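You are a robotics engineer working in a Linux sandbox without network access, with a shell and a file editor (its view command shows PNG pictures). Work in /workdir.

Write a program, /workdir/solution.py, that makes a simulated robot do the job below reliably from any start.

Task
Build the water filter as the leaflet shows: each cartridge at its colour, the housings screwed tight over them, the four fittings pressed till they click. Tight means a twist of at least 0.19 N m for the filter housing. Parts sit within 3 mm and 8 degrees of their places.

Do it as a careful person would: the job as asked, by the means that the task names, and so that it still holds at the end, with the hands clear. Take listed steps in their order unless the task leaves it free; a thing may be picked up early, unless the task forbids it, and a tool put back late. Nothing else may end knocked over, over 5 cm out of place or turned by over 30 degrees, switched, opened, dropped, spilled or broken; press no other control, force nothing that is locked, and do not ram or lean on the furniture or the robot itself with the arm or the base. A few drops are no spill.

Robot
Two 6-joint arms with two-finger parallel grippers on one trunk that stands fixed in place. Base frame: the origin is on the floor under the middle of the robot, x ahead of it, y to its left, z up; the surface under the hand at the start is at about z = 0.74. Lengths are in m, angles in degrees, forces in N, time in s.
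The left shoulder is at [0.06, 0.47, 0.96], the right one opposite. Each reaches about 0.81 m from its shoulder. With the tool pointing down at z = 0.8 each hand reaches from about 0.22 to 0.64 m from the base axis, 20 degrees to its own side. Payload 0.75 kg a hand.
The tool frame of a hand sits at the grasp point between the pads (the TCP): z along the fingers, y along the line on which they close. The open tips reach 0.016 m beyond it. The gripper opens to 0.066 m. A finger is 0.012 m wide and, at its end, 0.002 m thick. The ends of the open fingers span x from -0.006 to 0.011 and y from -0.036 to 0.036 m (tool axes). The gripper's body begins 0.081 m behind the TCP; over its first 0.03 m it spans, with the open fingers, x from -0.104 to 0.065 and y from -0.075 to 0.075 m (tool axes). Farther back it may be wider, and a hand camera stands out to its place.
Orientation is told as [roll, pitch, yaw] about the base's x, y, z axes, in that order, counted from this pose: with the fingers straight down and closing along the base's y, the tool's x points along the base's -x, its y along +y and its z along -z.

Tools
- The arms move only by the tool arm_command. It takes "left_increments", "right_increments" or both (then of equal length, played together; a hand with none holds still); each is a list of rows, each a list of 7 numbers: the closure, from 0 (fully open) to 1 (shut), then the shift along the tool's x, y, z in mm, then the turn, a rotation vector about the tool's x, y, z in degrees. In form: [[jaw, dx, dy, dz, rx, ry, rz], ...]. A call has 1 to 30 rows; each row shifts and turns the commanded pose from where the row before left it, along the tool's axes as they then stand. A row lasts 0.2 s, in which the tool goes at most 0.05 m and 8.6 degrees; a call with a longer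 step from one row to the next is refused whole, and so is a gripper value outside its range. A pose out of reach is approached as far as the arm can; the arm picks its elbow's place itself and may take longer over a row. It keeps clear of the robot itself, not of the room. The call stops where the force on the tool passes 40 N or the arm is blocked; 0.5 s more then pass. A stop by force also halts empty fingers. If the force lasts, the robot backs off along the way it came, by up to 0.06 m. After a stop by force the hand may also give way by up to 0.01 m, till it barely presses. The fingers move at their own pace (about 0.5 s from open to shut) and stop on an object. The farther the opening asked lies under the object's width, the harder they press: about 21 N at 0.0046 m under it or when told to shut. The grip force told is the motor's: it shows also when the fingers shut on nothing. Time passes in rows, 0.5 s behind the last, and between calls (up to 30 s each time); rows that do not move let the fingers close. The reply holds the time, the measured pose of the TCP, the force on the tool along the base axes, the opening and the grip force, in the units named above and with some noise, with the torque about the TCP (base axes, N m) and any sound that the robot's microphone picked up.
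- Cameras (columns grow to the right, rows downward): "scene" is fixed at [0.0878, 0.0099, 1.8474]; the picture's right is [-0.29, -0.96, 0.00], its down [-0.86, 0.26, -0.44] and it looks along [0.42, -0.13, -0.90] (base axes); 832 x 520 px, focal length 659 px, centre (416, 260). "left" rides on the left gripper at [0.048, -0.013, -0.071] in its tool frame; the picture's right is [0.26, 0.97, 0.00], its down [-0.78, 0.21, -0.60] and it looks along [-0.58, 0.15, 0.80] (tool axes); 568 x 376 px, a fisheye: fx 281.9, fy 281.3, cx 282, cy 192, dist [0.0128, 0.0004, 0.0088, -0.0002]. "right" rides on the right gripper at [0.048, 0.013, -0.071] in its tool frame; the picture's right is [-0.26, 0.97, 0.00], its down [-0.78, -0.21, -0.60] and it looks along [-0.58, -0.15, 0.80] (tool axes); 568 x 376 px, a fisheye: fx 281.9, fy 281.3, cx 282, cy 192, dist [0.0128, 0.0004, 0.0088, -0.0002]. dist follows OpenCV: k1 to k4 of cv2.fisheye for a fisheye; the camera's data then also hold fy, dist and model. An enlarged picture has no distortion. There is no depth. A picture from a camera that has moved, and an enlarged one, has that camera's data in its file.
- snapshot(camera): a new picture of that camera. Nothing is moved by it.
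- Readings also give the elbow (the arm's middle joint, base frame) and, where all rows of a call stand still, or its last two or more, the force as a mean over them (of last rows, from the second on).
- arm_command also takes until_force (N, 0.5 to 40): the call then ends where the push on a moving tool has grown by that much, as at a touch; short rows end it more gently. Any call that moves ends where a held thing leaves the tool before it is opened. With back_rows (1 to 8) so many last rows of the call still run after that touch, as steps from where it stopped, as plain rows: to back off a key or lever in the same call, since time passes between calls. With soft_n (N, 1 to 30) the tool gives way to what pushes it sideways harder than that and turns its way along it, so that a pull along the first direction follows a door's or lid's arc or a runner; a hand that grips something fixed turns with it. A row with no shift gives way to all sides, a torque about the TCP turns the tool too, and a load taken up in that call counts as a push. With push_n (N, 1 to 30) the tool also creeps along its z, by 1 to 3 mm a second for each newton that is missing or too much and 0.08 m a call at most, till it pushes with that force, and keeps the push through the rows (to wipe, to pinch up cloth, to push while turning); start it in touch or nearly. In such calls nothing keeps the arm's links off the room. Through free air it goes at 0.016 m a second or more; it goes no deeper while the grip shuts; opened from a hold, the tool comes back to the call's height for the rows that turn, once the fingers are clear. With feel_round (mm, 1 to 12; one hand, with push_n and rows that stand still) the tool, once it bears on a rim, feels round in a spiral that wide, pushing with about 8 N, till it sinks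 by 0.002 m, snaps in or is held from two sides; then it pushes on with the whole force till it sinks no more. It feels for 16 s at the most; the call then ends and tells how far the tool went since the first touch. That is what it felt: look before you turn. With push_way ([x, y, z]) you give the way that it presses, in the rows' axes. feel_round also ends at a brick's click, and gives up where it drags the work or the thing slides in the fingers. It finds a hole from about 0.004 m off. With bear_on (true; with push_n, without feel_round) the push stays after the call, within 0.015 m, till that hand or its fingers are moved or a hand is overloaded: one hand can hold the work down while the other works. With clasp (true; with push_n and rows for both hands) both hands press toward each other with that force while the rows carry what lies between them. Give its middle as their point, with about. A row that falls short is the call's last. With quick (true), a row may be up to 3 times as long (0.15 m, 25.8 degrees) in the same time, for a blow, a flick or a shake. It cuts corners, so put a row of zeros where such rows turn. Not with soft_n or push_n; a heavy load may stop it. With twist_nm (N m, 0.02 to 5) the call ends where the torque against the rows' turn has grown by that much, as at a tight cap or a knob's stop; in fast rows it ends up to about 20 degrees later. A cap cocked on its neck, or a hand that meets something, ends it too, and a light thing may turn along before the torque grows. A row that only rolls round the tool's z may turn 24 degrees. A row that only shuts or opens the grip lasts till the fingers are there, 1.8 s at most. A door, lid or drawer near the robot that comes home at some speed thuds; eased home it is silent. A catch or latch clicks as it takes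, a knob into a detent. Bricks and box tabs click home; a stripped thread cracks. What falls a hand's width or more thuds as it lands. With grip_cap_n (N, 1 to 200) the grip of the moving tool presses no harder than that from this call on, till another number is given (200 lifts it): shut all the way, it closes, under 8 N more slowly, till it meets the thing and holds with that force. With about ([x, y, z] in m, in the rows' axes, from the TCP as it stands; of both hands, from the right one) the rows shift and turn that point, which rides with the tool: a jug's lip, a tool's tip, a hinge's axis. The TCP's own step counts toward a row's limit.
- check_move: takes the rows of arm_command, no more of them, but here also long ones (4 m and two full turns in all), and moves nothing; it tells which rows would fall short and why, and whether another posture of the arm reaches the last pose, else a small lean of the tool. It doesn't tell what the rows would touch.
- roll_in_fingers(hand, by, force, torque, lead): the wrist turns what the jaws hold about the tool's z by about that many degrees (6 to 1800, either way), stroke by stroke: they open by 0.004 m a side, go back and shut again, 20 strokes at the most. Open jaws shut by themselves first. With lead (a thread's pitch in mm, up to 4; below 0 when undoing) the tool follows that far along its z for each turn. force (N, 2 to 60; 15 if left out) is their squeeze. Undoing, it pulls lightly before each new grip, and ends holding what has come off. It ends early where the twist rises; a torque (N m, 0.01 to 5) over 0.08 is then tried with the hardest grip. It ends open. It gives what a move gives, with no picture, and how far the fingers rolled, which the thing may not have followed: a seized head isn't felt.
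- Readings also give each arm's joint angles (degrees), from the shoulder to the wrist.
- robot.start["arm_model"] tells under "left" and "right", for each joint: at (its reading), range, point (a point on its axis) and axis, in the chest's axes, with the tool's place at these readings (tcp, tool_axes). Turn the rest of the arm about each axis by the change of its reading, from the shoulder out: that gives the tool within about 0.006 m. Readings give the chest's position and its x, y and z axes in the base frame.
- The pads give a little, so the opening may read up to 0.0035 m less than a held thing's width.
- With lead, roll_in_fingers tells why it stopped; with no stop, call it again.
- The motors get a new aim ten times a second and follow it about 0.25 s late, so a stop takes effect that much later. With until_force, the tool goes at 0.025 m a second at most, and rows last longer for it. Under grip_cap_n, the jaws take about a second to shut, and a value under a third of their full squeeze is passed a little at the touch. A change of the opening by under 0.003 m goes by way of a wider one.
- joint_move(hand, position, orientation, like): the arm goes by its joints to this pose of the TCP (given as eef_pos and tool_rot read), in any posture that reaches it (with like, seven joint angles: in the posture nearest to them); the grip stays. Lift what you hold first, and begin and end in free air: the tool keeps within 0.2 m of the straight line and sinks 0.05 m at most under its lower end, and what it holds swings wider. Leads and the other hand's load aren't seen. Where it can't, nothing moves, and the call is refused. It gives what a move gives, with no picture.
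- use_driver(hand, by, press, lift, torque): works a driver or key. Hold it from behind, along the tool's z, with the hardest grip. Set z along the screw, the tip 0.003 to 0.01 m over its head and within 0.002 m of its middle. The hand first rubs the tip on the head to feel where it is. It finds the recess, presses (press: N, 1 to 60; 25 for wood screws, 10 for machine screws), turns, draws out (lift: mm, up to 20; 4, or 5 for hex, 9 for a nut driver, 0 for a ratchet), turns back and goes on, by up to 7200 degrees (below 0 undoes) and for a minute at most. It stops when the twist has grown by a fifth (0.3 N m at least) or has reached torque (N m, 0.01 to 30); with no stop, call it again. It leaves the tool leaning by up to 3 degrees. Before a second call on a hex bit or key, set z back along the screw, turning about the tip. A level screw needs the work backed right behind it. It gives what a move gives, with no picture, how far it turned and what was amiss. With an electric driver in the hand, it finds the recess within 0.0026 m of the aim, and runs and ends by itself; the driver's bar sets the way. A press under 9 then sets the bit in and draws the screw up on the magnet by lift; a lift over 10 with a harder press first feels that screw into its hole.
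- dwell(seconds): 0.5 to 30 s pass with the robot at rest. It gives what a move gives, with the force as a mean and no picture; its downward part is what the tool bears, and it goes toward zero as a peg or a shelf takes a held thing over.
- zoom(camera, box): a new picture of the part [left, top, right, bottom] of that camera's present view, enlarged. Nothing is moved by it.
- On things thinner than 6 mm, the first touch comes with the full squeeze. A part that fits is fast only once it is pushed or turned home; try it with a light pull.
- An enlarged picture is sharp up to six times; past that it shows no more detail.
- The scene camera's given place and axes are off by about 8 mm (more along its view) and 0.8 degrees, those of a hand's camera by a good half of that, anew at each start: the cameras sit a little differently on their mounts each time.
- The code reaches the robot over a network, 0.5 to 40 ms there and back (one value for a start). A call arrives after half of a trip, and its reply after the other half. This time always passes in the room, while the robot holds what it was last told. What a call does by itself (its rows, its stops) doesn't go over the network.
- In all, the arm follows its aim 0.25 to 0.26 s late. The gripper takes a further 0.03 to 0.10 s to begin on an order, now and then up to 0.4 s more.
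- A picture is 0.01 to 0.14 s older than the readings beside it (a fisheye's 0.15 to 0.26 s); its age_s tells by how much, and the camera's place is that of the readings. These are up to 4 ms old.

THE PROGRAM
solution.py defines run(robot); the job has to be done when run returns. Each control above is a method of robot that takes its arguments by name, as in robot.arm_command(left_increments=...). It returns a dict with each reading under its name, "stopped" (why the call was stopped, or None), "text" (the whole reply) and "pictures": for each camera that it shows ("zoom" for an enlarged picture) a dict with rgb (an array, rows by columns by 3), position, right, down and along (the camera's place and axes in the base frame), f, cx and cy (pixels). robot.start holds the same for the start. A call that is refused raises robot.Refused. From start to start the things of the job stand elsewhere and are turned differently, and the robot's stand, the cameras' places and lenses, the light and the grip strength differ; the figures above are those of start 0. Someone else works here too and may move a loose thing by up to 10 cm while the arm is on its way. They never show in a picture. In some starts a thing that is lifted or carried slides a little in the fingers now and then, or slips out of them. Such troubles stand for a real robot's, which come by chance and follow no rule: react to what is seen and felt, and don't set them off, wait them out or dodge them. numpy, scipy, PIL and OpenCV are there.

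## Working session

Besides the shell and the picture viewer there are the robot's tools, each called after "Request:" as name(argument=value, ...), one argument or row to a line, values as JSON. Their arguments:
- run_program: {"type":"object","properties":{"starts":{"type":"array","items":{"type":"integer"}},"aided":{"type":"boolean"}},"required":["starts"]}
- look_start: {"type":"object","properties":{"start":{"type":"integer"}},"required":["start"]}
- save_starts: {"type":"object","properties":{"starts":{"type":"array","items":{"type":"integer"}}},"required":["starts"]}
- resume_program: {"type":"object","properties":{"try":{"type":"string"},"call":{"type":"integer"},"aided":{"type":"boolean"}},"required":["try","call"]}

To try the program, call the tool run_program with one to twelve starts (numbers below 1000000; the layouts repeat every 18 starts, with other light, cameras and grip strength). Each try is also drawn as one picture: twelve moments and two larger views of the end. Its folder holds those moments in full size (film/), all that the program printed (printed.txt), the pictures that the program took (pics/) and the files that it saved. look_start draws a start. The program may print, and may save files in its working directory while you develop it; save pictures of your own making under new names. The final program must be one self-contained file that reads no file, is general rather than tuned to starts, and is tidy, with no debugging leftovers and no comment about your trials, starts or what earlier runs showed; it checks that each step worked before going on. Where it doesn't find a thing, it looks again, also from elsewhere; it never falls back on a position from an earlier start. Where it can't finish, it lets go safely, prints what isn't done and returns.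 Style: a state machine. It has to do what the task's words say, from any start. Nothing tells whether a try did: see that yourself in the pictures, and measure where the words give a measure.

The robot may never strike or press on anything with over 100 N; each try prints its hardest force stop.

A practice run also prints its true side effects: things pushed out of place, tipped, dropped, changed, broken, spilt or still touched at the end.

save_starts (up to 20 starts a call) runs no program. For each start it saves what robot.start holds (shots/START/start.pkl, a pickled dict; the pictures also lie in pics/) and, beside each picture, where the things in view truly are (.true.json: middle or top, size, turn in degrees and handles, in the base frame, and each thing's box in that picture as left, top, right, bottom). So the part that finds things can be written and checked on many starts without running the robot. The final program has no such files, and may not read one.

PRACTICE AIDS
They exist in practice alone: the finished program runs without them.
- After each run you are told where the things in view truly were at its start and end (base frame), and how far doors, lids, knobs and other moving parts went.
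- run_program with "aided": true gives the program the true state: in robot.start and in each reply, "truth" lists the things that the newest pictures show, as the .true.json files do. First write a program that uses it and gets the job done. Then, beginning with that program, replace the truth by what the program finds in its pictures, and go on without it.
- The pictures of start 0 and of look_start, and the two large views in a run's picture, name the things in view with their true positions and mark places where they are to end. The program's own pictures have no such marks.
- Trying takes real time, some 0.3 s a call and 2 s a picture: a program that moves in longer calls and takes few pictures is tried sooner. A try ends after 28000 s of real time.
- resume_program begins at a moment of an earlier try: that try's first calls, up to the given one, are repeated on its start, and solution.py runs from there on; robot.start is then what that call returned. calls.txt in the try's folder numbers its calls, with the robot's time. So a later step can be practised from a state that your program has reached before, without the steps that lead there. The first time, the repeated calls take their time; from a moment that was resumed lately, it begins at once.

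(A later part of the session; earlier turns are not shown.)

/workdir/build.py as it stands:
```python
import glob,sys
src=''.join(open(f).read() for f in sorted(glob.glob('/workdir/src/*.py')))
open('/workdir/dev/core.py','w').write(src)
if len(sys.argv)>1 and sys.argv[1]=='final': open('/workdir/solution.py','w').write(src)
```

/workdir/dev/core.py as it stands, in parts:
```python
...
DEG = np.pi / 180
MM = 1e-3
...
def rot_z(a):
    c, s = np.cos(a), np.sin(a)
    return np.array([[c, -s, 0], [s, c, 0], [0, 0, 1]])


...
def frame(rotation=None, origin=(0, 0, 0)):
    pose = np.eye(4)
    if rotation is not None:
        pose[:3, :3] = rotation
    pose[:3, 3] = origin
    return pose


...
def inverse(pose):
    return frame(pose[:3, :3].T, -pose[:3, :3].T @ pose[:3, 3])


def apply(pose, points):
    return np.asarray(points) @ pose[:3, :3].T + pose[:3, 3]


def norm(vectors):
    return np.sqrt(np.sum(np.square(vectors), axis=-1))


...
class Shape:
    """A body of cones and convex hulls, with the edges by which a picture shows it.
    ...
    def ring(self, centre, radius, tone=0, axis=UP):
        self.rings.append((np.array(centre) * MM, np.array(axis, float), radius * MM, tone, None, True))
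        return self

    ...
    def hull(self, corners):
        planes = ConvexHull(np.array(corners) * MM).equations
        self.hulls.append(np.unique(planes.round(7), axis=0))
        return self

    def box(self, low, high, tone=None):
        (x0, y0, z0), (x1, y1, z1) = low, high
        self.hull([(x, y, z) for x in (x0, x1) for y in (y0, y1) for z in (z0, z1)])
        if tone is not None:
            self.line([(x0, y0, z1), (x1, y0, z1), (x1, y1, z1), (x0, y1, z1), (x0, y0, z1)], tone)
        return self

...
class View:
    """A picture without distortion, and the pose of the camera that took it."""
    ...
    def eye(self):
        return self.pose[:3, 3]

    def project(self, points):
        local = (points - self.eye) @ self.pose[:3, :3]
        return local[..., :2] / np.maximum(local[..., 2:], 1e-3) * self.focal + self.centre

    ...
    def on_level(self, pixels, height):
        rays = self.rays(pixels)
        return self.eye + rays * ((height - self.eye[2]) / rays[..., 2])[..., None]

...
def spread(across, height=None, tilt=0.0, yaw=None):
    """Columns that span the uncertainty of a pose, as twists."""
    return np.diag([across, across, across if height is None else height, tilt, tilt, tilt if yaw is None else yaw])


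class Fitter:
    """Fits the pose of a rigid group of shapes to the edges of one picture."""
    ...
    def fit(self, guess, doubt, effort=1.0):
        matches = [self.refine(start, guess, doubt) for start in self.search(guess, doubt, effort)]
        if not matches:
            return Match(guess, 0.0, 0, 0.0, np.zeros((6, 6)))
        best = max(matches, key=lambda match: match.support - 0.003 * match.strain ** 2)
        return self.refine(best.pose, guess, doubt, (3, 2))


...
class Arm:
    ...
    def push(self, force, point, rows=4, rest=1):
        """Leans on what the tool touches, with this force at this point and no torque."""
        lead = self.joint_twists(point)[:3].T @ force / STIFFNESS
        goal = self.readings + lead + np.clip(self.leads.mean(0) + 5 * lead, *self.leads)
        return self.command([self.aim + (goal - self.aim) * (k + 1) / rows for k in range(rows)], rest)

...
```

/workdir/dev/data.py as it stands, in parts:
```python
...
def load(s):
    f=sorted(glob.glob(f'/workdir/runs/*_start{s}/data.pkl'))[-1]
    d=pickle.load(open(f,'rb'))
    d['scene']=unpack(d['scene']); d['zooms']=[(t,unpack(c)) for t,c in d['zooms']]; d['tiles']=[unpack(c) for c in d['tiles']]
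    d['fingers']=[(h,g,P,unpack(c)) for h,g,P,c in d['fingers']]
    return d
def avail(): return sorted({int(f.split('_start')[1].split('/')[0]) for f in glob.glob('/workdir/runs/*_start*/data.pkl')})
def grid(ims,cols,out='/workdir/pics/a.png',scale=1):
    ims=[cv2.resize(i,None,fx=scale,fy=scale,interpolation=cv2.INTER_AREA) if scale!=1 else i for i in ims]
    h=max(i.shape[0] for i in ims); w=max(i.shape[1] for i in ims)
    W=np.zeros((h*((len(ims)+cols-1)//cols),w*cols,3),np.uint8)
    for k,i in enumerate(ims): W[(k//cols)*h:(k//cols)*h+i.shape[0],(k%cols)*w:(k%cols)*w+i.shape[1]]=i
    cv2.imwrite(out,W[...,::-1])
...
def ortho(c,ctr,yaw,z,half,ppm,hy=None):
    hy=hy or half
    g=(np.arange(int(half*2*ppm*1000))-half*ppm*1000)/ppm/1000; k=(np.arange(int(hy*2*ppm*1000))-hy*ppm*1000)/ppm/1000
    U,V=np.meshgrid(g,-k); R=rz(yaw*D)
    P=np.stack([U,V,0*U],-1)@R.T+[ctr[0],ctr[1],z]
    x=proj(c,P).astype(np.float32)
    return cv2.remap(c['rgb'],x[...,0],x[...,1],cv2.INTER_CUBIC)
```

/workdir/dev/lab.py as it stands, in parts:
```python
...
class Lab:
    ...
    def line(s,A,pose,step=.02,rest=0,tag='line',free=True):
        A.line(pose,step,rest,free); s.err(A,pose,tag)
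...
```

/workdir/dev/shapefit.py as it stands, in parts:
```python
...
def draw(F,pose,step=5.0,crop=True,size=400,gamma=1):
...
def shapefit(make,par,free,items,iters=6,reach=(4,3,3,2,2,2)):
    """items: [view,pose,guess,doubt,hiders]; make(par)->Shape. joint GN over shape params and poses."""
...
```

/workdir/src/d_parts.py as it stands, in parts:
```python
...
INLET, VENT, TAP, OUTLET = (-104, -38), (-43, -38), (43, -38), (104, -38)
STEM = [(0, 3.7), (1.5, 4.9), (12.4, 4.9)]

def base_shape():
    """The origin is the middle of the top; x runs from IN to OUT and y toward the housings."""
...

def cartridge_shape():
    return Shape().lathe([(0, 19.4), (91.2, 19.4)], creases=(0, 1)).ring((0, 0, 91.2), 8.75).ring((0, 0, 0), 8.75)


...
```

```bash
cd /workdir; cat runs/015_start0/printed.txt | cut -c1-200 | head -60
```

```text
   see fingers sup 0.96 n 311 strain 1.9 [0.06 4.41 0.82] [ 0.23 -0.21 -0.1 ]
  go t2.6 err [-1.92 -2.09  2.5 ] [-0.27  0.01 -0.15] F [1.4, -0.5, 3.0] gap 0.0658 0.1  
   see base sup 0.88 n 702 strain 3.3 [5.37 2.14 3.92] [-1.68 -3.02  1.07]
  go t7.0 err [ 1.65  0.47 -0.44] [-0.25 -0.6   0.19] F [4.9, 3.0, -0.8] gap 0.0658 0.1  
   see base sup 0.85 n 642 strain 1.4 [ 0.09 -0.55 -0.59] [-0.44 -0.11 -0.1 ]
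  go t14.6 err [ 0.89 -0.96 -2.32] [-0.56 -0.13 -0.27] F [-3.5, -5.2, 0.5] gap 0.0658 0.2  
   see base sup 0.84 n 571 strain 1.9 [0.36 1.61 1.35] [ 0.18 -0.1  -0.11]
errors [-1.62  0.18  0.12  4.23  0.69 -2.08] [ 2.17 -2.54 -0.24]
  go t18.5 err [ 0.4  -0.87 -1.59] [-0.12  0.03 -0.04] F [-4.4, -7.5, -1.9] gap 0.0658 0.1  
saved c0 at t [0.0, 18.5]
  go t20.0 err [ 1.27 11.6  23.49] [ 2.47 -1.75  1.32] F [-3.6, -2.5, 14.3] gap 0.065 0.0  
   see s sup 0.83 n 111 strain 1.3 [-1.11  1.06 -0.44] [-0.03  0.06 -0.05]
  line t21.8 err [ 2.74 -4.08 -6.59] [-0.83  0.4  -0.47] F [0.6, 2.4, 1.4] gap 0.0657 0.1  
  line t22.7 err [ 2.02 -3.54 -4.5 ] [-0.65  0.36 -0.72] F [0.5, 0.0, 1.5] gap 0.0657 0.1  heard: thud
  shut t23.8 err [ 2.46 -2.46 -4.6 ] [-0.24  0.27 -0.71] F [0.1, -1.1, 4.3] gap 0.0148 21.5  heard: thud
  line t25.7 err [ -1.83  -2.81 -12.05] [-1.15  0.46  0.1 ] F [-0.6, -1.1, -4.4] gap 0.0148 20.9  
   see s sup 0.85 n 81 strain 3.0 [ 3.08 -1.16 -3.07] [ 0.38 -0.14  0.  ]
  go t28.0 err [ 1.31 -0.39  3.67] [ 0.71 -0.6  -0.53] F [4.4, 4.1, -1.2] gap 0.0148 21.0  
   see base sup 0.84 n 424 strain 0.6 [-0.09 -0.39 -0.05] [ 0.01 -0.02 -0.07]
   see s sup 0.88 n 94 strain 0.7 [ 0.16  0.15 -0.21] [-0.27  0.24  0.03]
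  line t29.9 err [3.11 0.62 5.26] [ 0.39 -0.6  -0.64] F [0.4, -0.5, 1.6] gap 0.0148 21.4  
  line t31.4 err [1.24 1.28 1.11] [ 0.1  -0.26 -0.06] F [1.4, 1.5, 2.8] gap 0.0148 20.7  
saved s1 at t [0.0, 31.4]
   12: at [0.41 0.66 0.21] F [0.5, 0.9, 2.8] 0.0148  
   9: at [ 0.01  1.2  -3.72] F [-0.9, -1.1, 2.2] 0.0148  
   6: at [ 0.18  0.72 -6.31] F [1.5, 0.5, 2.1] 0.0148  
   3: at [ 0.35  0.84 -9.41] F [1.1, 1.4, 2.3] 0.0148  
   0: at [  0.54   0.76 -11.6 ] F [-0.7, -0.7, 4.7] 0.0148  
   -3: at [  0.15   0.45 -12.91] F [-3.2, -5.4, 10.7] 0.0148  heard: snap
   -6: at [  0.47   0.61 -13.09] F [-6.7, -7.7, 16.3] 0.0148  
   -9: at [  0.75   0.95 -13.09] F [-8.0, -10.7, 20.4] 0.0148  
   -12: at [  2.19   2.02 -13.33] F [-9.4, -11.1, 22.7] 0.0149  
   -16: at [  3.64   3.12 -13.95] F [-9.8, -10.3, 24.8] 0.0147  
   -20: at [  4.73   3.6  -14.33] F [-12.1, -13.9, 28.6] 0.0147  
   truth filter base [0.419, -0.105, 0.778] y19.0 t0 z[0.749, 0.808] | vent stopper [0.391, -0.154, 0.785] y-144.0 t0 z[0.77, 0.799]
   see s sup 0.81 n 121 strain 1.9 [0.07 0.02 0.38] [-0.08  0.06  0.03]
  line t47.9 err [-1.06  1.01 -0.96] [0.21 0.24 0.08] F [0.1, -1.4, -4.4] gap 0.0326 0.0  
   see base sup 0.80 n 568 strain 6.5 [ 2.29  2.63 -0.09] [ 0.   -0.06 -0.03]
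   see s sup 0.88 n 186 strain 1.9 [-1.16 -1.18 -1.32] [ 0.38  0.34 -0.04]
[[-19.7  -27.55 999.43]
 [-40.1  -35.06 -14.79]]
   truth filter base [0.419, -0.104, 0.778] y19.0 t0 z[0.749, 0.808] | vent stopper [0.391, -0.154, 0.785] y-144.0 t0 z[0.77, 0.799]
  go t51.8 err [-0.49  1.94 -0.24] [ 0.25 -0.09 -0.18] F [0.1, 0.2, -3.6] gap 0.0437 0.0  
  go t53.3 err [1.56 2.22 0.19] [0.27 0.27 0.32] F [-6.0, -1.6, 1.7] gap 0.0437 0.1  
   see k sup 0.88 n 106 strain 1.6 [ 0.49 -0.61 -1.34] [-0.   -0.11  0.01]
  line t54.9 err [4.63 1.79 8.6 ] [ 0.49 -0.54 -0.27] F [-2.0, 0.8, 10.9] gap 0.0437 0.0  
  line t56.2 err [ 8.92  5.82 20.98] [ 0.38 -2.75  0.97] F [-3.4, 1.9, 23.6] gap 0.0437 0.1  
  shut t57.6 err [ 8.71  6.28 21.01] [ 0.4  -3.    1.71] F [-4.7, 2.8, 27.5] gap 0.0001 16.2  
  line t59.3 err [-3.69 -0.11 -7.6 ] [ 0.15  1.27 -0.47] F [-0.4, 1.0, -3.2] gap 0.0001 16.3  
   see k sup 0.22 n 114 strain 3.3 [-4.17 -1.99 -1.92] [-0.42  0.41  0.04]
  go t61.2 err [ 0.47 -1.85 -7.84] [-0.87  0.25  0.22] F [-6.3, -5.6, 0.5] gap 0.0001 16.4  
   see base sup 0.85 n 551 strain 3.8 [ 2.09  0.88 -0.48] [ 0.06 -0.11 -0.03]
   see k sup 0.16 n 104 strain 1.9 [0.01 2.69 1.11] [ 0.   -0.14 -0.  ]
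  line t63.0 err [-2.72 -1.66 -5.63] [-0.71  0.67 -0.1 ] F [1.2, 0.7, 2.4] gap 0.0001 16.4  
  line t63.9 err [-0.04 -0.36 -0.77] [-0.   -0.06 -0.12] F [1.5, -0.1, 2.3] gap 0.0001 16.6  
saved k1 at t [0.0, 63.9]
   14: at [ 0.54 -0.64 12.82] F [0.5, 1.0, 2.5] 0.0001  
   11: at [-0.69 -0.1   9.31] F [1.1, 1.8, 2.5] 0.0001  
   8: at [0.29 0.33 7.53] F [-6.0, -5.4, 0.9] 0.0001  
   5: at [-0.56  0.48  4.17] F [1.0, 1.0, 2.5] 0.0001  
```

```bash
cd /workdir
cd dev; python3 - <<'E'
import data,numpy as np
d=data.load(4)
for c in d['tiles']: print(c['rgb'].shape,c['f'],c['cx'],c['cy'],c['position'],c['along'])
print(d['scene']['f'],d['scene']['along'])
data.grid([c['rgb'] for c in d['tiles']],2)
E
```

```text
(520, 832, 3) 1210.5 832.0 520.0 [0.1465 0.3084 1.869 ] [ 0.2431 -0.3765 -0.894 ]
(520, 832, 3) 1210.5 832.0 0.0 [0.1465 0.3084 1.869 ] [ 0.2431 -0.3765 -0.894 ]
(520, 832, 3) 1210.5 0.0 520.0 [0.1465 0.3084 1.869 ] [ 0.2431 -0.3765 -0.894 ]
(520, 832, 3) 1210.5 0.0 0.0 [0.1465 0.3084 1.869 ] [ 0.2431 -0.3765 -0.894 ]
605.3 [ 0.2431 -0.3765 -0.894 ]
```

View /workdir/pics/a.png

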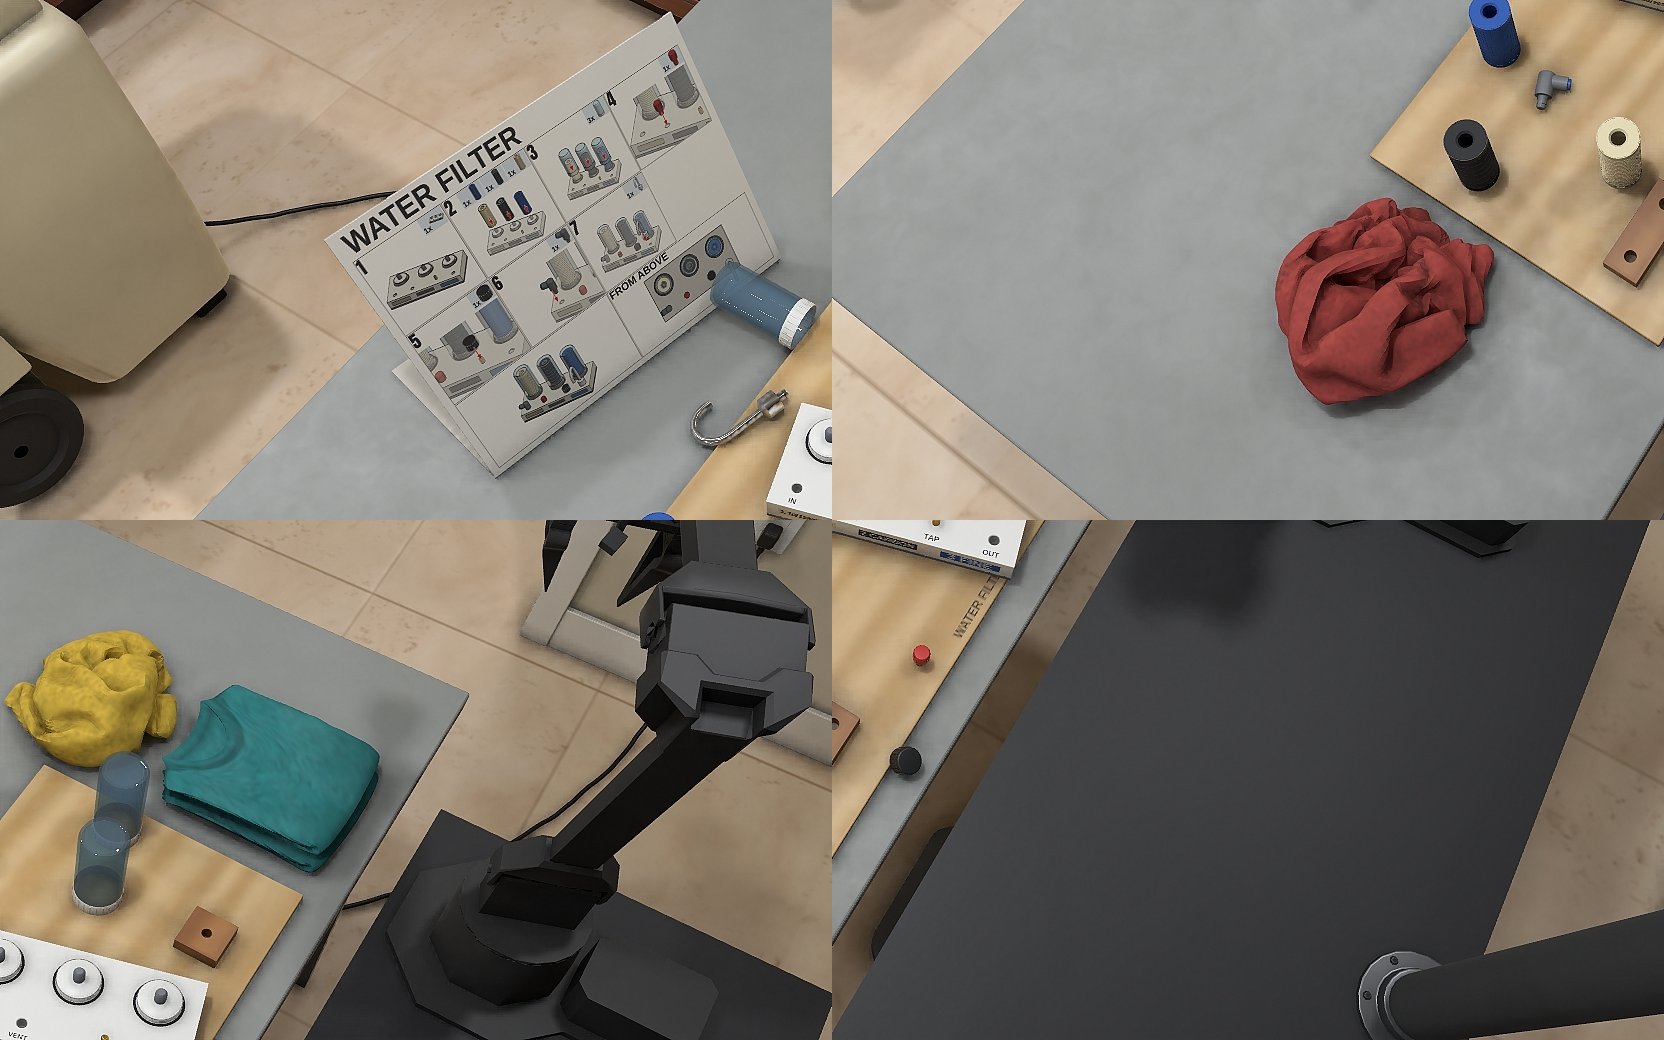

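```bash
cd /workdir/dev; cat >> data.py <<'E'
def mosaic(d):
    t=d['tiles']; c=dict(t[0]); c['rgb']=np.hstack([np.vstack([t[0]['rgb'],t[1]['rgb']]),np.vstack([t[2]['rgb'],t[3]['rgb']])]); return c
E
python3 - <<'E'
import data,numpy as np
ims=[]
for s in (1,2,3,6,7,8,10,11,14,15,16,17):
    d=data.load(s); ims.append(data.ortho(data.mosaic(d),(.58,-.14),-90,.75,.56,.55,.4))
    print(s,np.round(d['scene']['position'],2),d['scene']['f'],[t['name'] for t in d['truth'] if not any(k in t['name'] for k in ('filter','cartridge','vent','knob','elbow','spout'))])
data.grid(ims,3)
E
```

```text
1 [0.41 0.39 1.86] 714.3 ['folded teal t-shirt']
2 [ 0.35 -0.22  1.81] 481.1 ['folded teal t-shirt', 'folded teal t-shirt']
3 [ 0.32 -0.08  1.78] 495.9 ['folded teal t-shirt']
6 [ 0.4  -0.98  1.82] 714.3 ['folded teal t-shirt', 'folded teal t-shirt']
7 [ 0.34 -0.15  1.77] 531.9 ['folded teal t-shirt']
8 [0.33 0.2  1.78] 565.8 ['folded teal t-shirt', 'folded teal t-shirt']
10 [0.23 0.12 1.73] 632.2 ['folded teal t-shirt', 'folded teal t-shirt']
11 [0.02 0.08 1.89] 584.8 ['folded teal t-shirt', 'folded teal t-shirt']
14 [ 0.42 -0.25  1.8 ] 585.0 []
15 [ 0.24 -0.03  1.82] 614.4 ['folded teal t-shirt', 'folded teal t-shirt']
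16 [ 0.17 -0.21  1.84] 632.7 ['folded teal t-shirt', 'folded teal t-shirt']
17 [0.13 0.12 1.87] 615.5 ['folded teal t-shirt']
```

View /workdir/pics/a.png

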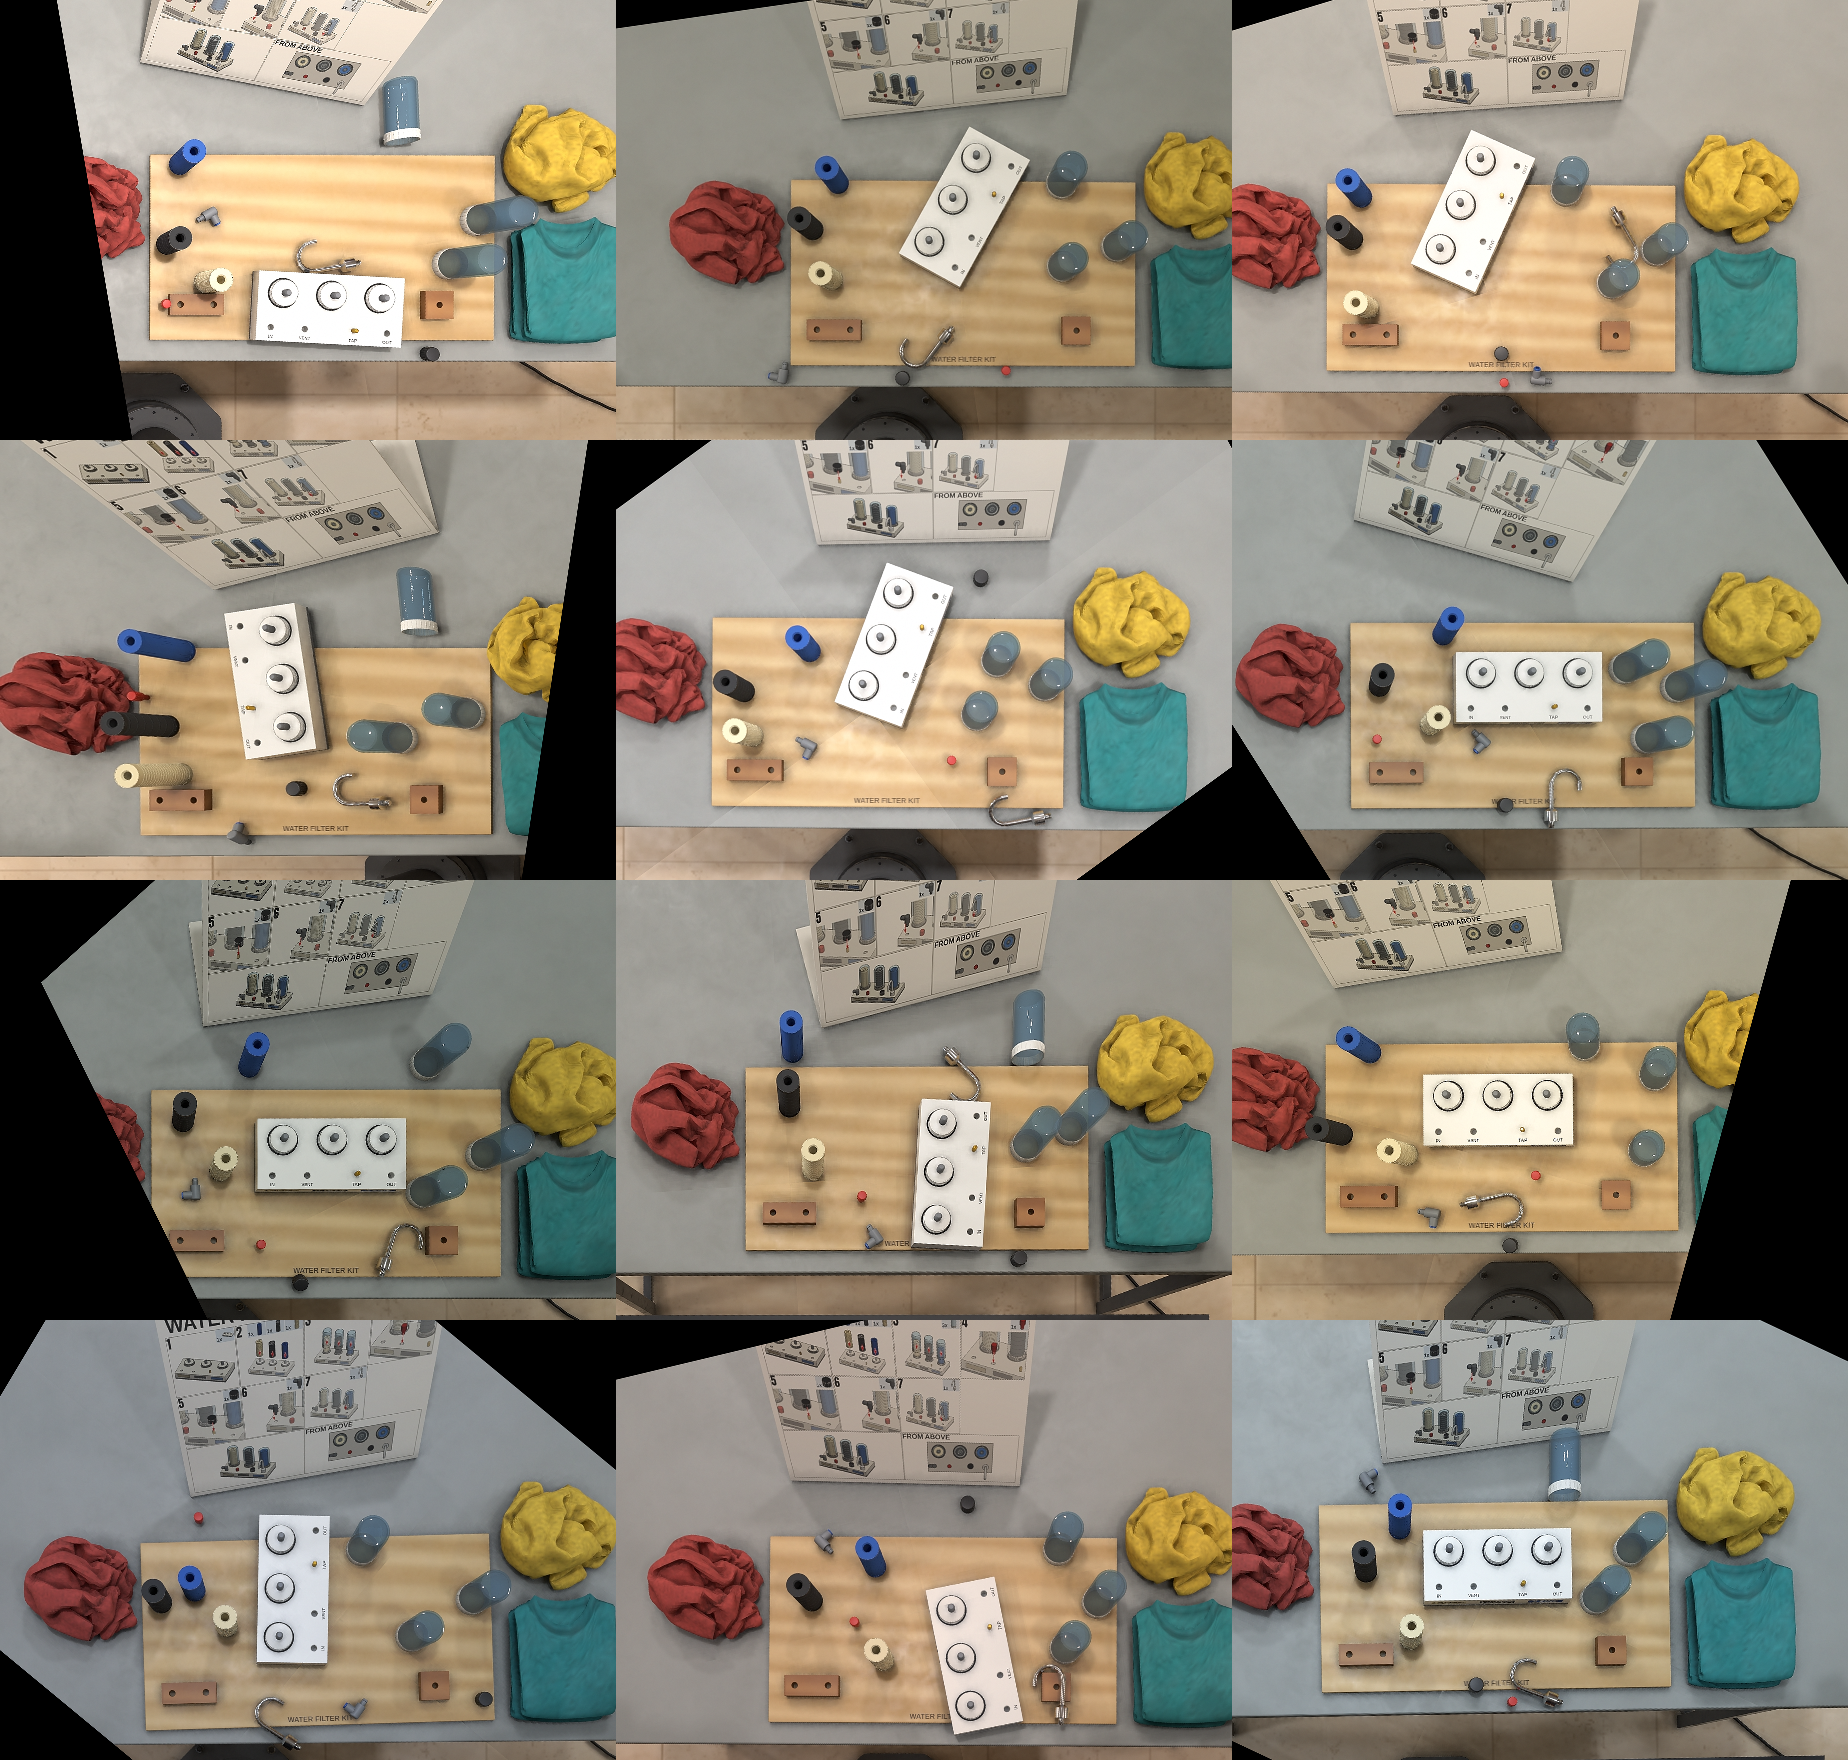

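```bash
cd /workdir/dev; python3 - <<'E'
import json,glob,data
seen=set()
for s in range(18):
    out=[]
    for f in glob.glob(f'/workdir/shots/{s}/pics/*.true.json'):
        t=json.load(open(f)); t=t if isinstance(t,list) else t.get('things',t)
        for x in t:
            k=x['name']
            if any(w in k for w in ('leaflet','shirt','top','board')) and 'stopper' not in k and (s,k) not in seen:
                seen.add((s,k))
                if s==0: print({a:b for a,b in x.items() if a!='box'})
                if 'leaf' in k or 'board' in k: out.append((k[13:18],x['centre'],x['yaw'],x.get('tilt')))
    print(s,out)
E
```

```text
{'name': 'folded teal t-shirt', 'centre': [0.423, -0.558, 0.771], 'size': [0.189, 0.229, 0.021], 'yaw': -89.0, 'tilt': 0, 'foot_top_z': [0.761, 0.782]}
{'name': 'red long-sleeved top', 'centre': [0.55, 0.298, 0.768], 'corners': [[0.602, 0.224, 0.765], [0.628, 0.357, 0.745], [0.525, 0.399, 0.768], [0.465, 0.255, 0.751]], 'top_z': 0.832, 'own_corners': [[0.563, 0.214, 0.744], [0.519, 0.223, 0.741], [0.477, 0.302, 0.755], [0.548, 0.358, 0.755]], 'lies_open': 0.15, 'neck': [0.469, 0.319, 0.753]}
{'name': 'water filter parts board', 'centre': [0.48, -0.12, 0.752], 'size': [0.634, 0.34, 0.025], 'yaw': -90.0, 'tilt': 0, 'foot_top_z': [0.74, 0.765]}
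{'name': 'yellow t-shirt', 'centre': [0.643, -0.545, 0.769], 'corners': [[0.64, -0.654, 0.742], [0.74, -0.58, 0.742], [0.651, -0.447, 0.776], [0.546, -0.55, 0.746]], 'top_z': 0.831, 'own_corners': [[0.692, -0.565, 0.742], [0.626, -0.56, 0.741], [0.558, -0.565, 0.741], [0.709, -0.507, 0.741]], 'lies_open': 0.2, 'neck': [0.589, -0.53, 0.762]}
0 [('parts', [0.48, -0.12, 0.752], -90.0, 0)]
1 [('parts', [0.53, -0.17, 0.752], -90.0, 0)]
2 [('parts', [0.48, -0.22, 0.752], -90.0, 0)]
3 [('parts', [0.48, -0.07, 0.752], -90.0, 0)]
4 [('parts', [0.43, -0.17, 0.752], -90.0, 0)]
5 [('parts', [0.53, -0.07, 0.752], -90.0, 0)]
6 [('parts', [0.43, -0.17, 0.752], -90.0, 0)]
7 [('parts', [0.48, -0.07, 0.752], -90.0, 0)]
8 [('parts', [0.48, -0.12, 0.752], -90.0, 0)]
9 [('parts', [0.465, -0.117, 0.752], -90.0, 0)]
10 [('parts', [0.43, -0.17, 0.752], -90.0, 0)]
11 [('parts', [0.48, -0.12, 0.752], -90.0, 0)]
12 [('parts', [0.48, -0.12, 0.752], -90.0, 0)]
13 [('parts', [0.48, -0.12, 0.752], -90.0, 0)]
14 [('parts', [0.53, -0.07, 0.752], -90.0, 0)]
15 [('parts', [0.422, -0.169, 0.752], -89.0, 0)]
16 []
17 [('parts', [0.48, -0.07, 0.752], -90.0, 0)]
```

```bash
cd /workdir/dev; cat > fit_board.py <<'E'
from shapefit import *
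np.set_printoptions(precision=3,suppress=True,linewidth=200)
v=View(data.mosaic(data.load(4)))
b=v.on_level(np.array([(497,476),(781,260),(392,372)]),.742); t=v.on_level(np.array([(325,238),(671,12)]),1.006)
print(b,t,norm(b[0]-b[1]),norm(t[0]-t[1]))
def board(p):
    S=Shape().box((-317,-170,-9),(317,170,0),tone=0)
    S.box((p['a0'],p['a2'],0),(p['a1'],p['a3'],p['ah']),tone=0).box((p['b0'],p['b2'],0),(p['b1'],p['b3'],p['bh']),tone=0)
    S.ring((p['h1'],p['hy'],p['ah']),p['r'],-1).ring((p['h2'],p['hy'],p['ah']),p['r'],-1).ring((p['h3'],p['ky'],p['bh']),p['r'],-1)
    return S
par=dict(a0=-290,a1=-190,a2=-125,a3=-85,ah=16,b0=185,b1=235,b2=-130,b3=-80,bh=16,h1=-265,h2=-215,hy=-105,h3=210,ky=-105,r=5.5)
items=[]
for s in data.avail():
    d=data.load(s); v=View(data.mosaic(d)); t=[t for t in d['truth'] if 'board' in t['name']]
    if not t: continue
    g=frame(rot_z(t[0]['yaw']*DEG),[*t[0]['centre'][:2],.749]); db=spread(.015,.008,.012,.02)
    m=Fitter(v,[(board(par),np.eye(4))],(0,0,0)).fit(g,db,3); items.append([v,m.pose,g,db,()]); print(s,round(m.support,2),end='; ')
par=shapefit(board,par,list(par),items,reach=(6,5,4,3,3,2)); par=shapefit(board,par,list(par),items,iters=4,reach=(3,2,2,2))
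data.grid([draw(Fitter(i[0],[(board(par),np.eye(4))],(0,0,0)),i[1],size=700) for i in items[:2]],2)
E
python3 fit_board.py
```

```text
[[ 0.78  -0.017  0.742]
 [ 0.687 -0.419  0.742]
 [ 0.963 -0.056  0.742]] [[ 0.92  -0.046  1.006]
 [ 0.829 -0.449  1.006]] 0.41234790649707015 0.4131766118609473
a0=-290.00(3.00) a1=-190.00(3.00) a2=-125.00(3.00) a3=-85.00(3.00) ah=16.00(3.00) b0=185.00(3.00) b1=235.00(3.00) b2=-130.00(3.00) b3=-80.00(3.00) bh=16.00(3.00) h1=-265.00(3.00) h2=-215.00(3.00) hy=-105.00(3.00) h3=210.00(3.00) ky=-105.00(3.00) r=5.50(3.00) | support []
a0=-290.00(3.00) a1=-190.00(3.00) a2=-125.00(3.00) a3=-85.00(3.00) ah=16.00(3.00) b0=185.00(3.00) b1=235.00(3.00) b2=-130.00(3.00) b3=-80.00(3.00) bh=16.00(3.00) h1=-265.00(3.00) h2=-215.00(3.00) hy=-105.00(3.00) h3=210.00(3.00) ky=-105.00(3.00) r=5.50(3.00) | support []Traceback (most recent call last):
  File "/workdir/dev/fit_board.py", line 19, in <module>
    data.grid([draw(Fitter(i[0],[(board(par),np.eye(4))],(0,0,0)),i[1],size=700) for i in items[:2]],2)
    ~~~~~~~~~^^^^^^^^^^^^^^^^^^^^^^^^^^^^^^^^^^^^^^^^^^^^^^^^^^^^^^^^^^^^^^^^^^^^^^^^^^^^^^^^^^^^^^^^^^
  File "/workdir/dev/data.py", line 15, in grid
    h=max(i.shape[0] for i in ims); w=max(i.shape[1] for i in ims)
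ValueError: max() iterable argument is empty
```

View /workdir/pics/a.png

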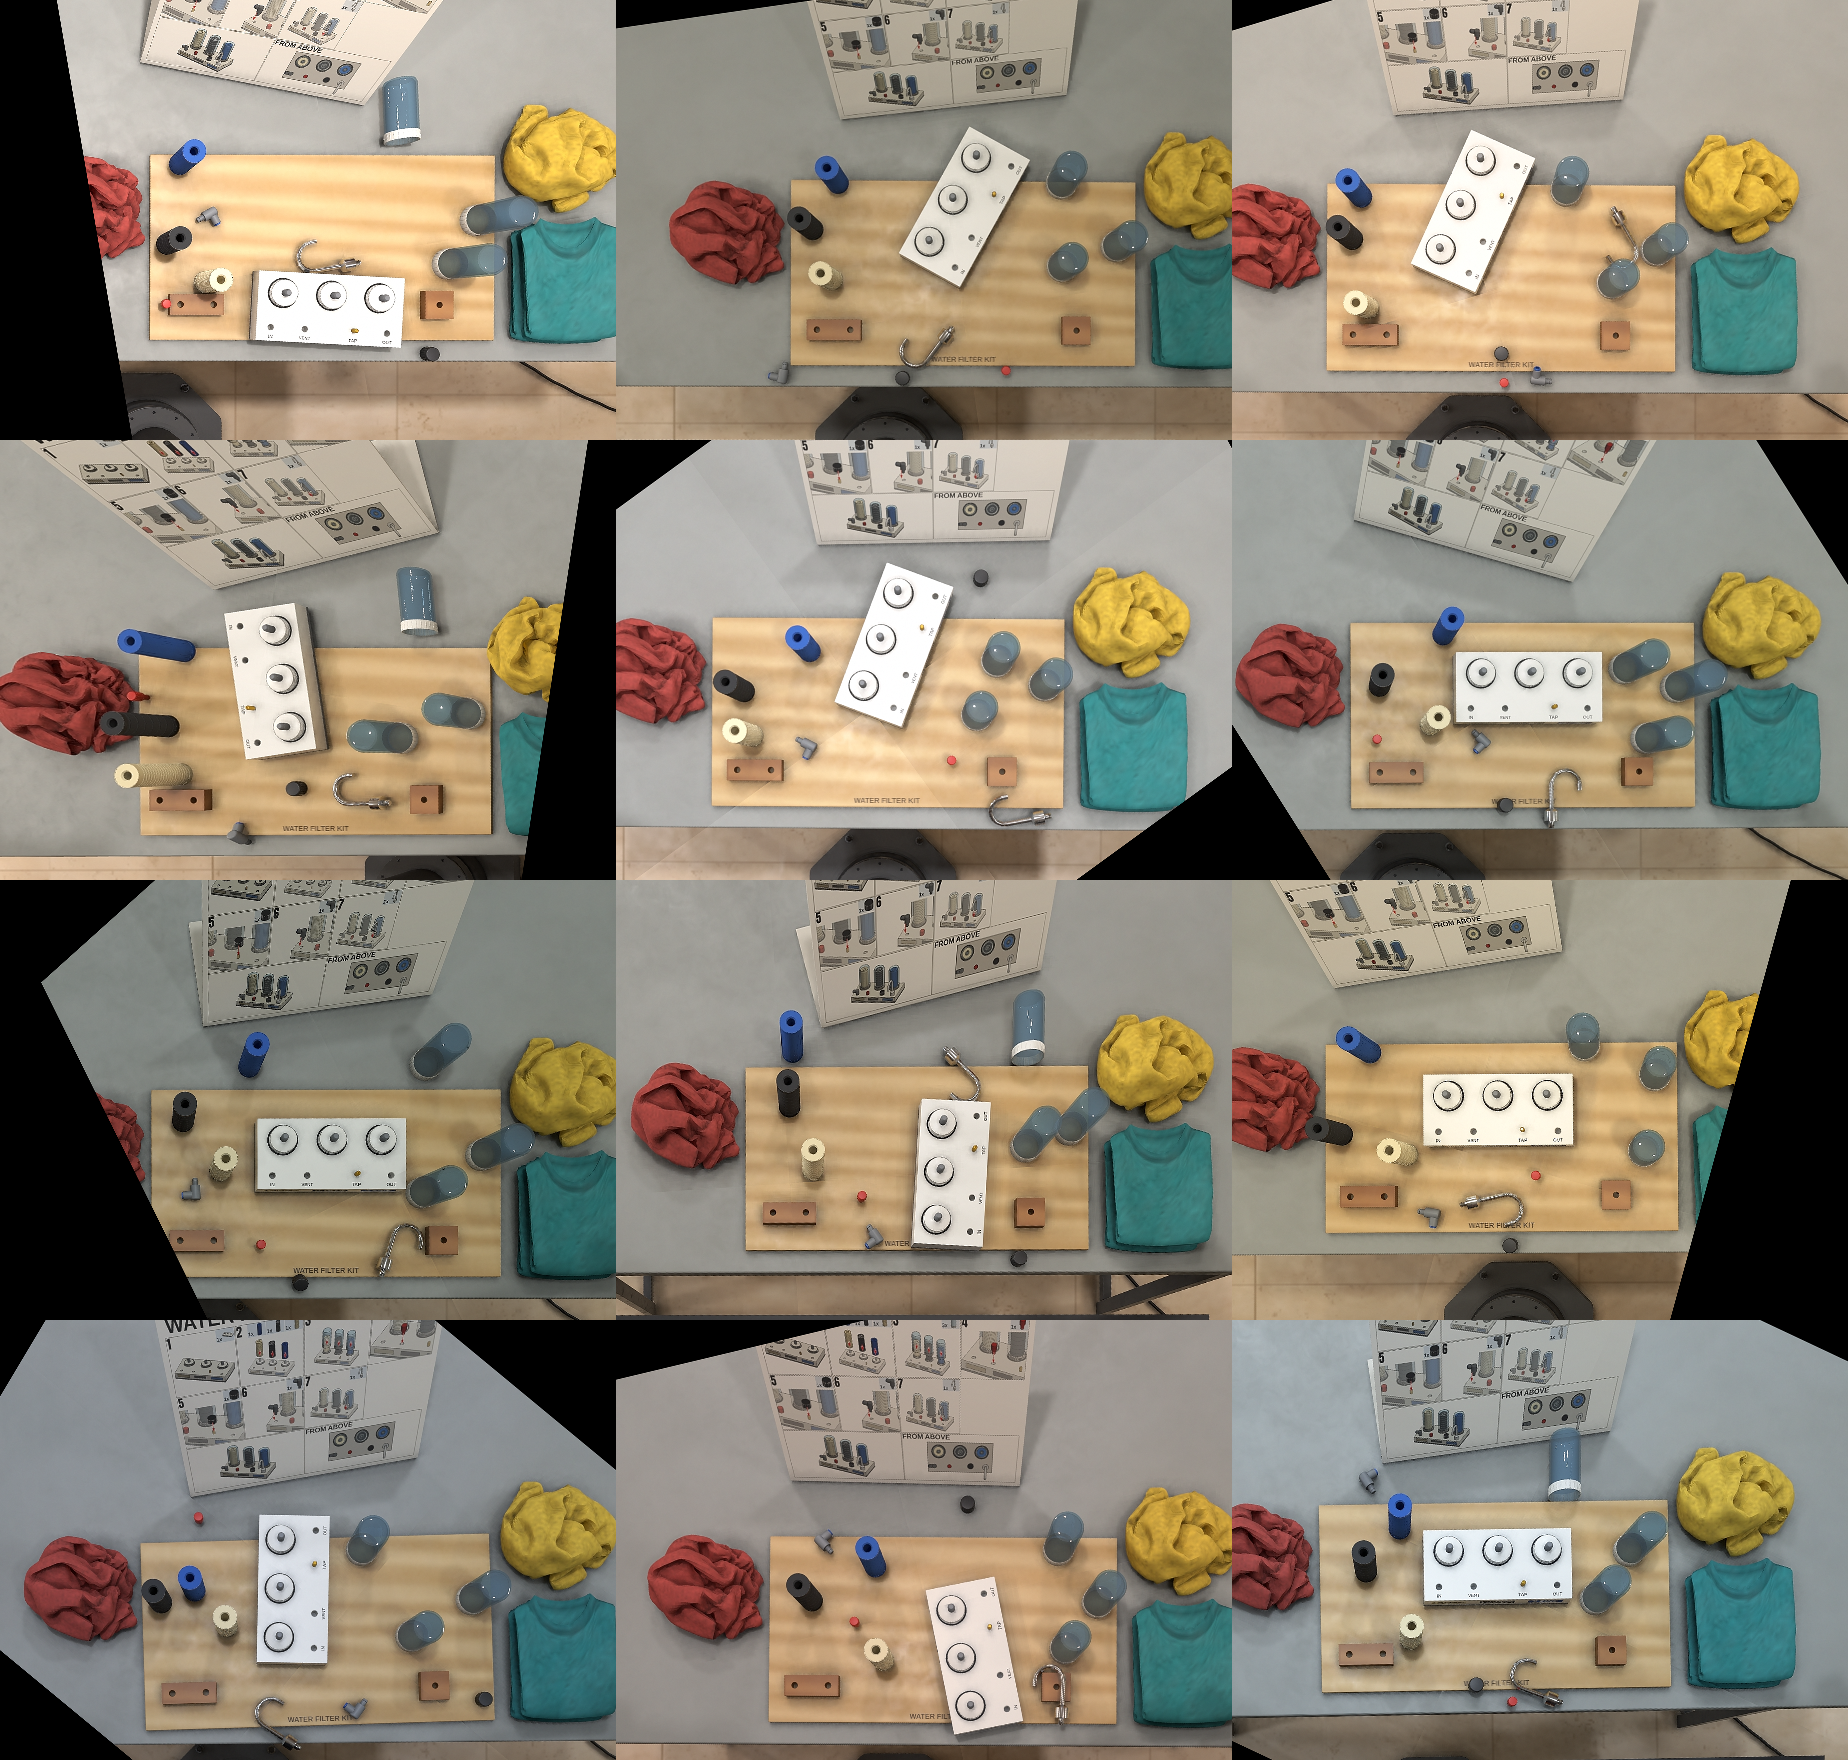

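```bash
cd /workdir/dev; python3 - <<'E'
s=open('fit_board.py').read()
s=s.replace("t=[t for t in d['truth'] if 'board' in t['name']]","t=[t for t in data.truth(s) if 'board' in t['name']]")
open('fit_board.py','w').write(s)
E
cat >> data.py <<'E'
def truth(s):
    import json
    t=json.load(open(f'/workdir/shots/{s%18}/pics/000_scene.true.json')); return t if isinstance(t,list) else t['things']
E
python3 fit_board.py | tail -2
```

```text
0 0.75; 1 0.67; 2 0.7; 3 0.71; 4 0.8; 6 0.7; 7 0.74; 8 0.78; 10 0.79; 11 0.81; 14 0.77; 15 0.73; 17 0.81; a0=-284.64(0.08) a1=-186.50(0.08) a2=-124.06(0.05) a3=-86.47(0.05) ah=16.28(0.18) b0=179.70(0.08) b1=230.70(0.08) b2=-130.99(0.06) b3=-79.94(0.06) bh=16.97(0.15) h1=-265.44(0.11) h2=-213.08(0.27) hy=-105.58(0.10) h3=205.10(0.11) ky=-105.72(0.10) r=5.61(0.05) | support [0.89 0.77 0.82 0.84 0.92 0.78 0.87 0.9  0.94 0.92 0.87 0.86 0.94]
a0=-284.42(0.08) a1=-186.40(0.08) a2=-124.09(0.05) a3=-86.52(0.05) ah=16.58(0.18) b0=179.69(0.08) b1=230.70(0.08) b2=-130.98(0.06) b3=-79.96(0.06) bh=16.98(0.15) h1=-265.38(0.11) h2=-212.89(0.29) hy=-105.62(0.10) h3=205.11(0.11) ky=-105.72(0.10) r=5.61(0.04) | support [0.89 0.76 0.83 0.84 0.93 0.78 0.87 0.9  0.94 0.93 0.87 0.87 0.94]
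```

```bash
cd /workdir; python3 - <<'E'
s=open('src/d_parts.py').read()
s=s.replace('''STEM = [''','''BASE_HEIGHT = 33.4 * MM
HOLDERS = [(-265.4, -105.6, 16.5), (-213, -105.6, 16.5), (205.1, -105.7, 17)]
STEM = [''')
s=s.replace('''def cartridge_shape():''','''def board_shape():
    """The origin is the middle of the top; the blocks with the holes are on its -y side."""
    shape = Shape().box((-317, -170, -9), (317, 170, 0), tone=0)
    shape.box((-284.4, -124, 0), (-186.4, -86.5, 16.5), tone=0).box((179.7, -131, 0), (230.7, -80, 17), tone=0)
    for place in HOLDERS:
        shape.ring(place, 5.6, tone=-1)
    return shape


def leaflet_shape():
    """The origin is the middle of the front edge on the table; the sheet leans back toward y."""
    face = [(-210, 0, 1), (210, 0, 1), (210, 141, 264), (-210, 141, 264)]
    return Shape().hull(face + [(-210, 190, 0), (210, 190, 0)]).line(face + face[:1])


def cartridge_shape():''')
open('src/d_parts.py','w').write(s)
E
python3 build.py; cd dev; cat > colours.py <<'E'
from shapefit import *
np.set_printoptions(precision=2,suppress=True,linewidth=200)
import collections
R=collections.defaultdict(list)
for s in data.avail():
    d=data.load(s); v=View(data.mosaic(d)); t=[t for t in d['truth'] if t['name']=='filter base'][0]
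    g=frame(rot_z(t['yaw']*DEG),[*t['centre'][:2],.7824]); m=Fitter(v,[(base_shape(),np.eye(4))],(0,0,0)).fit(g,spread(.015,.008,.012,.02),3)
    v.pose=g@inverse(m.pose)@v.pose
    def col(p,r=2):
        x,y=v.project(np.array(p)).astype(int); return np.median(v.rgb[y-r:y+r+1,x-r:x+r+1].reshape(-1,3),0)
    w=np.median([col(apply(g,np.array([x,-20,0])*MM)) for x in (-110,-65,-43,0,43,65,110)],0); R['white'].append(w/255)
    for t in d['truth']:
        if 'base' not in t['name']: R[t['name']].append(col(t['centre'])/w)
    b=[t for t in data.truth(s) if 'board' in t['name']]
    if b:
        c=np.array(b[0]['centre']); R['wood'].append(np.median([col(c+[dx,dy,0]) for dx in (-.15,0,.15) for dy in (-.28,-.15,.15,.28)],0)/w); R['table'].append(np.median([col(c+[.22,dy,-.01]) for dy in (-.28,-.2,-.1,0,.1,.2,.28)],0)/w)
        R['red'].append(col(c+[.07,.42,.02],8)/w); R['yellow'].append(col(c+[.16,-.42,.02],8)/w)
for k,a in R.items():
    a=np.array(a); a=a[~np.isnan(a).any(1)]; l=np.log(a+.05); f=np.c_[l.mean(1),l[:,0]-l[:,1],l[:,2]-l[:,1]]
    print(k[:12].ljust(12),np.median(a,0),'feat',np.median(f,0),'min',f.min(0),'max',f.max(0))
E
python3 colours.py 2>&1 | grep -v -i warn
```

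```text
  return _methods._mean(a, axis=axis, dtype=dtype,
  ret = um.true_divide(
white        [0.92 0.91 0.89] feat [-0.05  0.   -0.03] min [-0.19 -0.04 -0.07] max [0.05 0.05 0.03]
sediment car [0.98 0.93 0.8 ] feat [-0.05  0.04 -0.15] min [-0.48  0.   -0.27] max [ 0.02  0.1  -0.08]
carbon cartr [0.26 0.26 0.27] feat [-1.16 -0.01  0.03] min [-1.8  -0.03 -0.12] max [-0.97  0.08  0.05]
fine cartrid [0.25 0.41 0.74] feat [-0.73 -0.41  0.5 ] min [-1.36 -0.45  0.44] max [-0.53 -0.3   0.58]
filter housi [0.37 0.43 0.46] feat [-0.76 -0.14  0.06] min [-1.09 -0.23 -0.01] max [-0.52 -0.05  0.15]
vent stopper [0.86 0.37 0.36] feat [-0.61  0.78 -0.02] min [-1.6   0.64 -0.38] max [-0.42  1.04  0.03]
tap knob     [0.31 0.31 0.31] feat [-1.03 -0.    0.02] min [-1.59 -0.02 -0.  ] max [-0.8   0.03  0.05]
inlet elbow  [0.35 0.35 0.36] feat [-0.91  0.03 -0.01] min [-1.11 -0.03 -0.14] max [-0.48  0.1   0.05]
spout        [0.76 0.65 0.51] feat [-0.4   0.15 -0.27] min [-0.63 -0.01 -0.29] max [-0.15  0.26 -0.01]
folded teal  [0.22 0.53 0.54] feat [-0.79 -0.74  0.02] min [-0.88 -0.8  -0.01] max [-0.67 -0.67  0.04]
wood         [0.81 0.69 0.51] feat [-0.35  0.16 -0.28] min [-0.43  0.15 -0.35] max [-0.26  0.21 -0.24]
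table        [0.63 0.64 0.63] feat [-0.38 -0.01 -0.01] min [-0.44 -0.02 -0.04] max [-0.23  0.03  0.  ]
red          [0.42 0.17 0.16] feat [-1.28  0.74 -0.06] min [-1.5   0.68 -0.12] max [-0.8   0.81 -0.01]
yellow       [0.84 0.71 0.28] feat [-0.5   0.16 -0.85] min [-0.82  0.15 -0.95] max [-0.36  0.2  -0.82]
```

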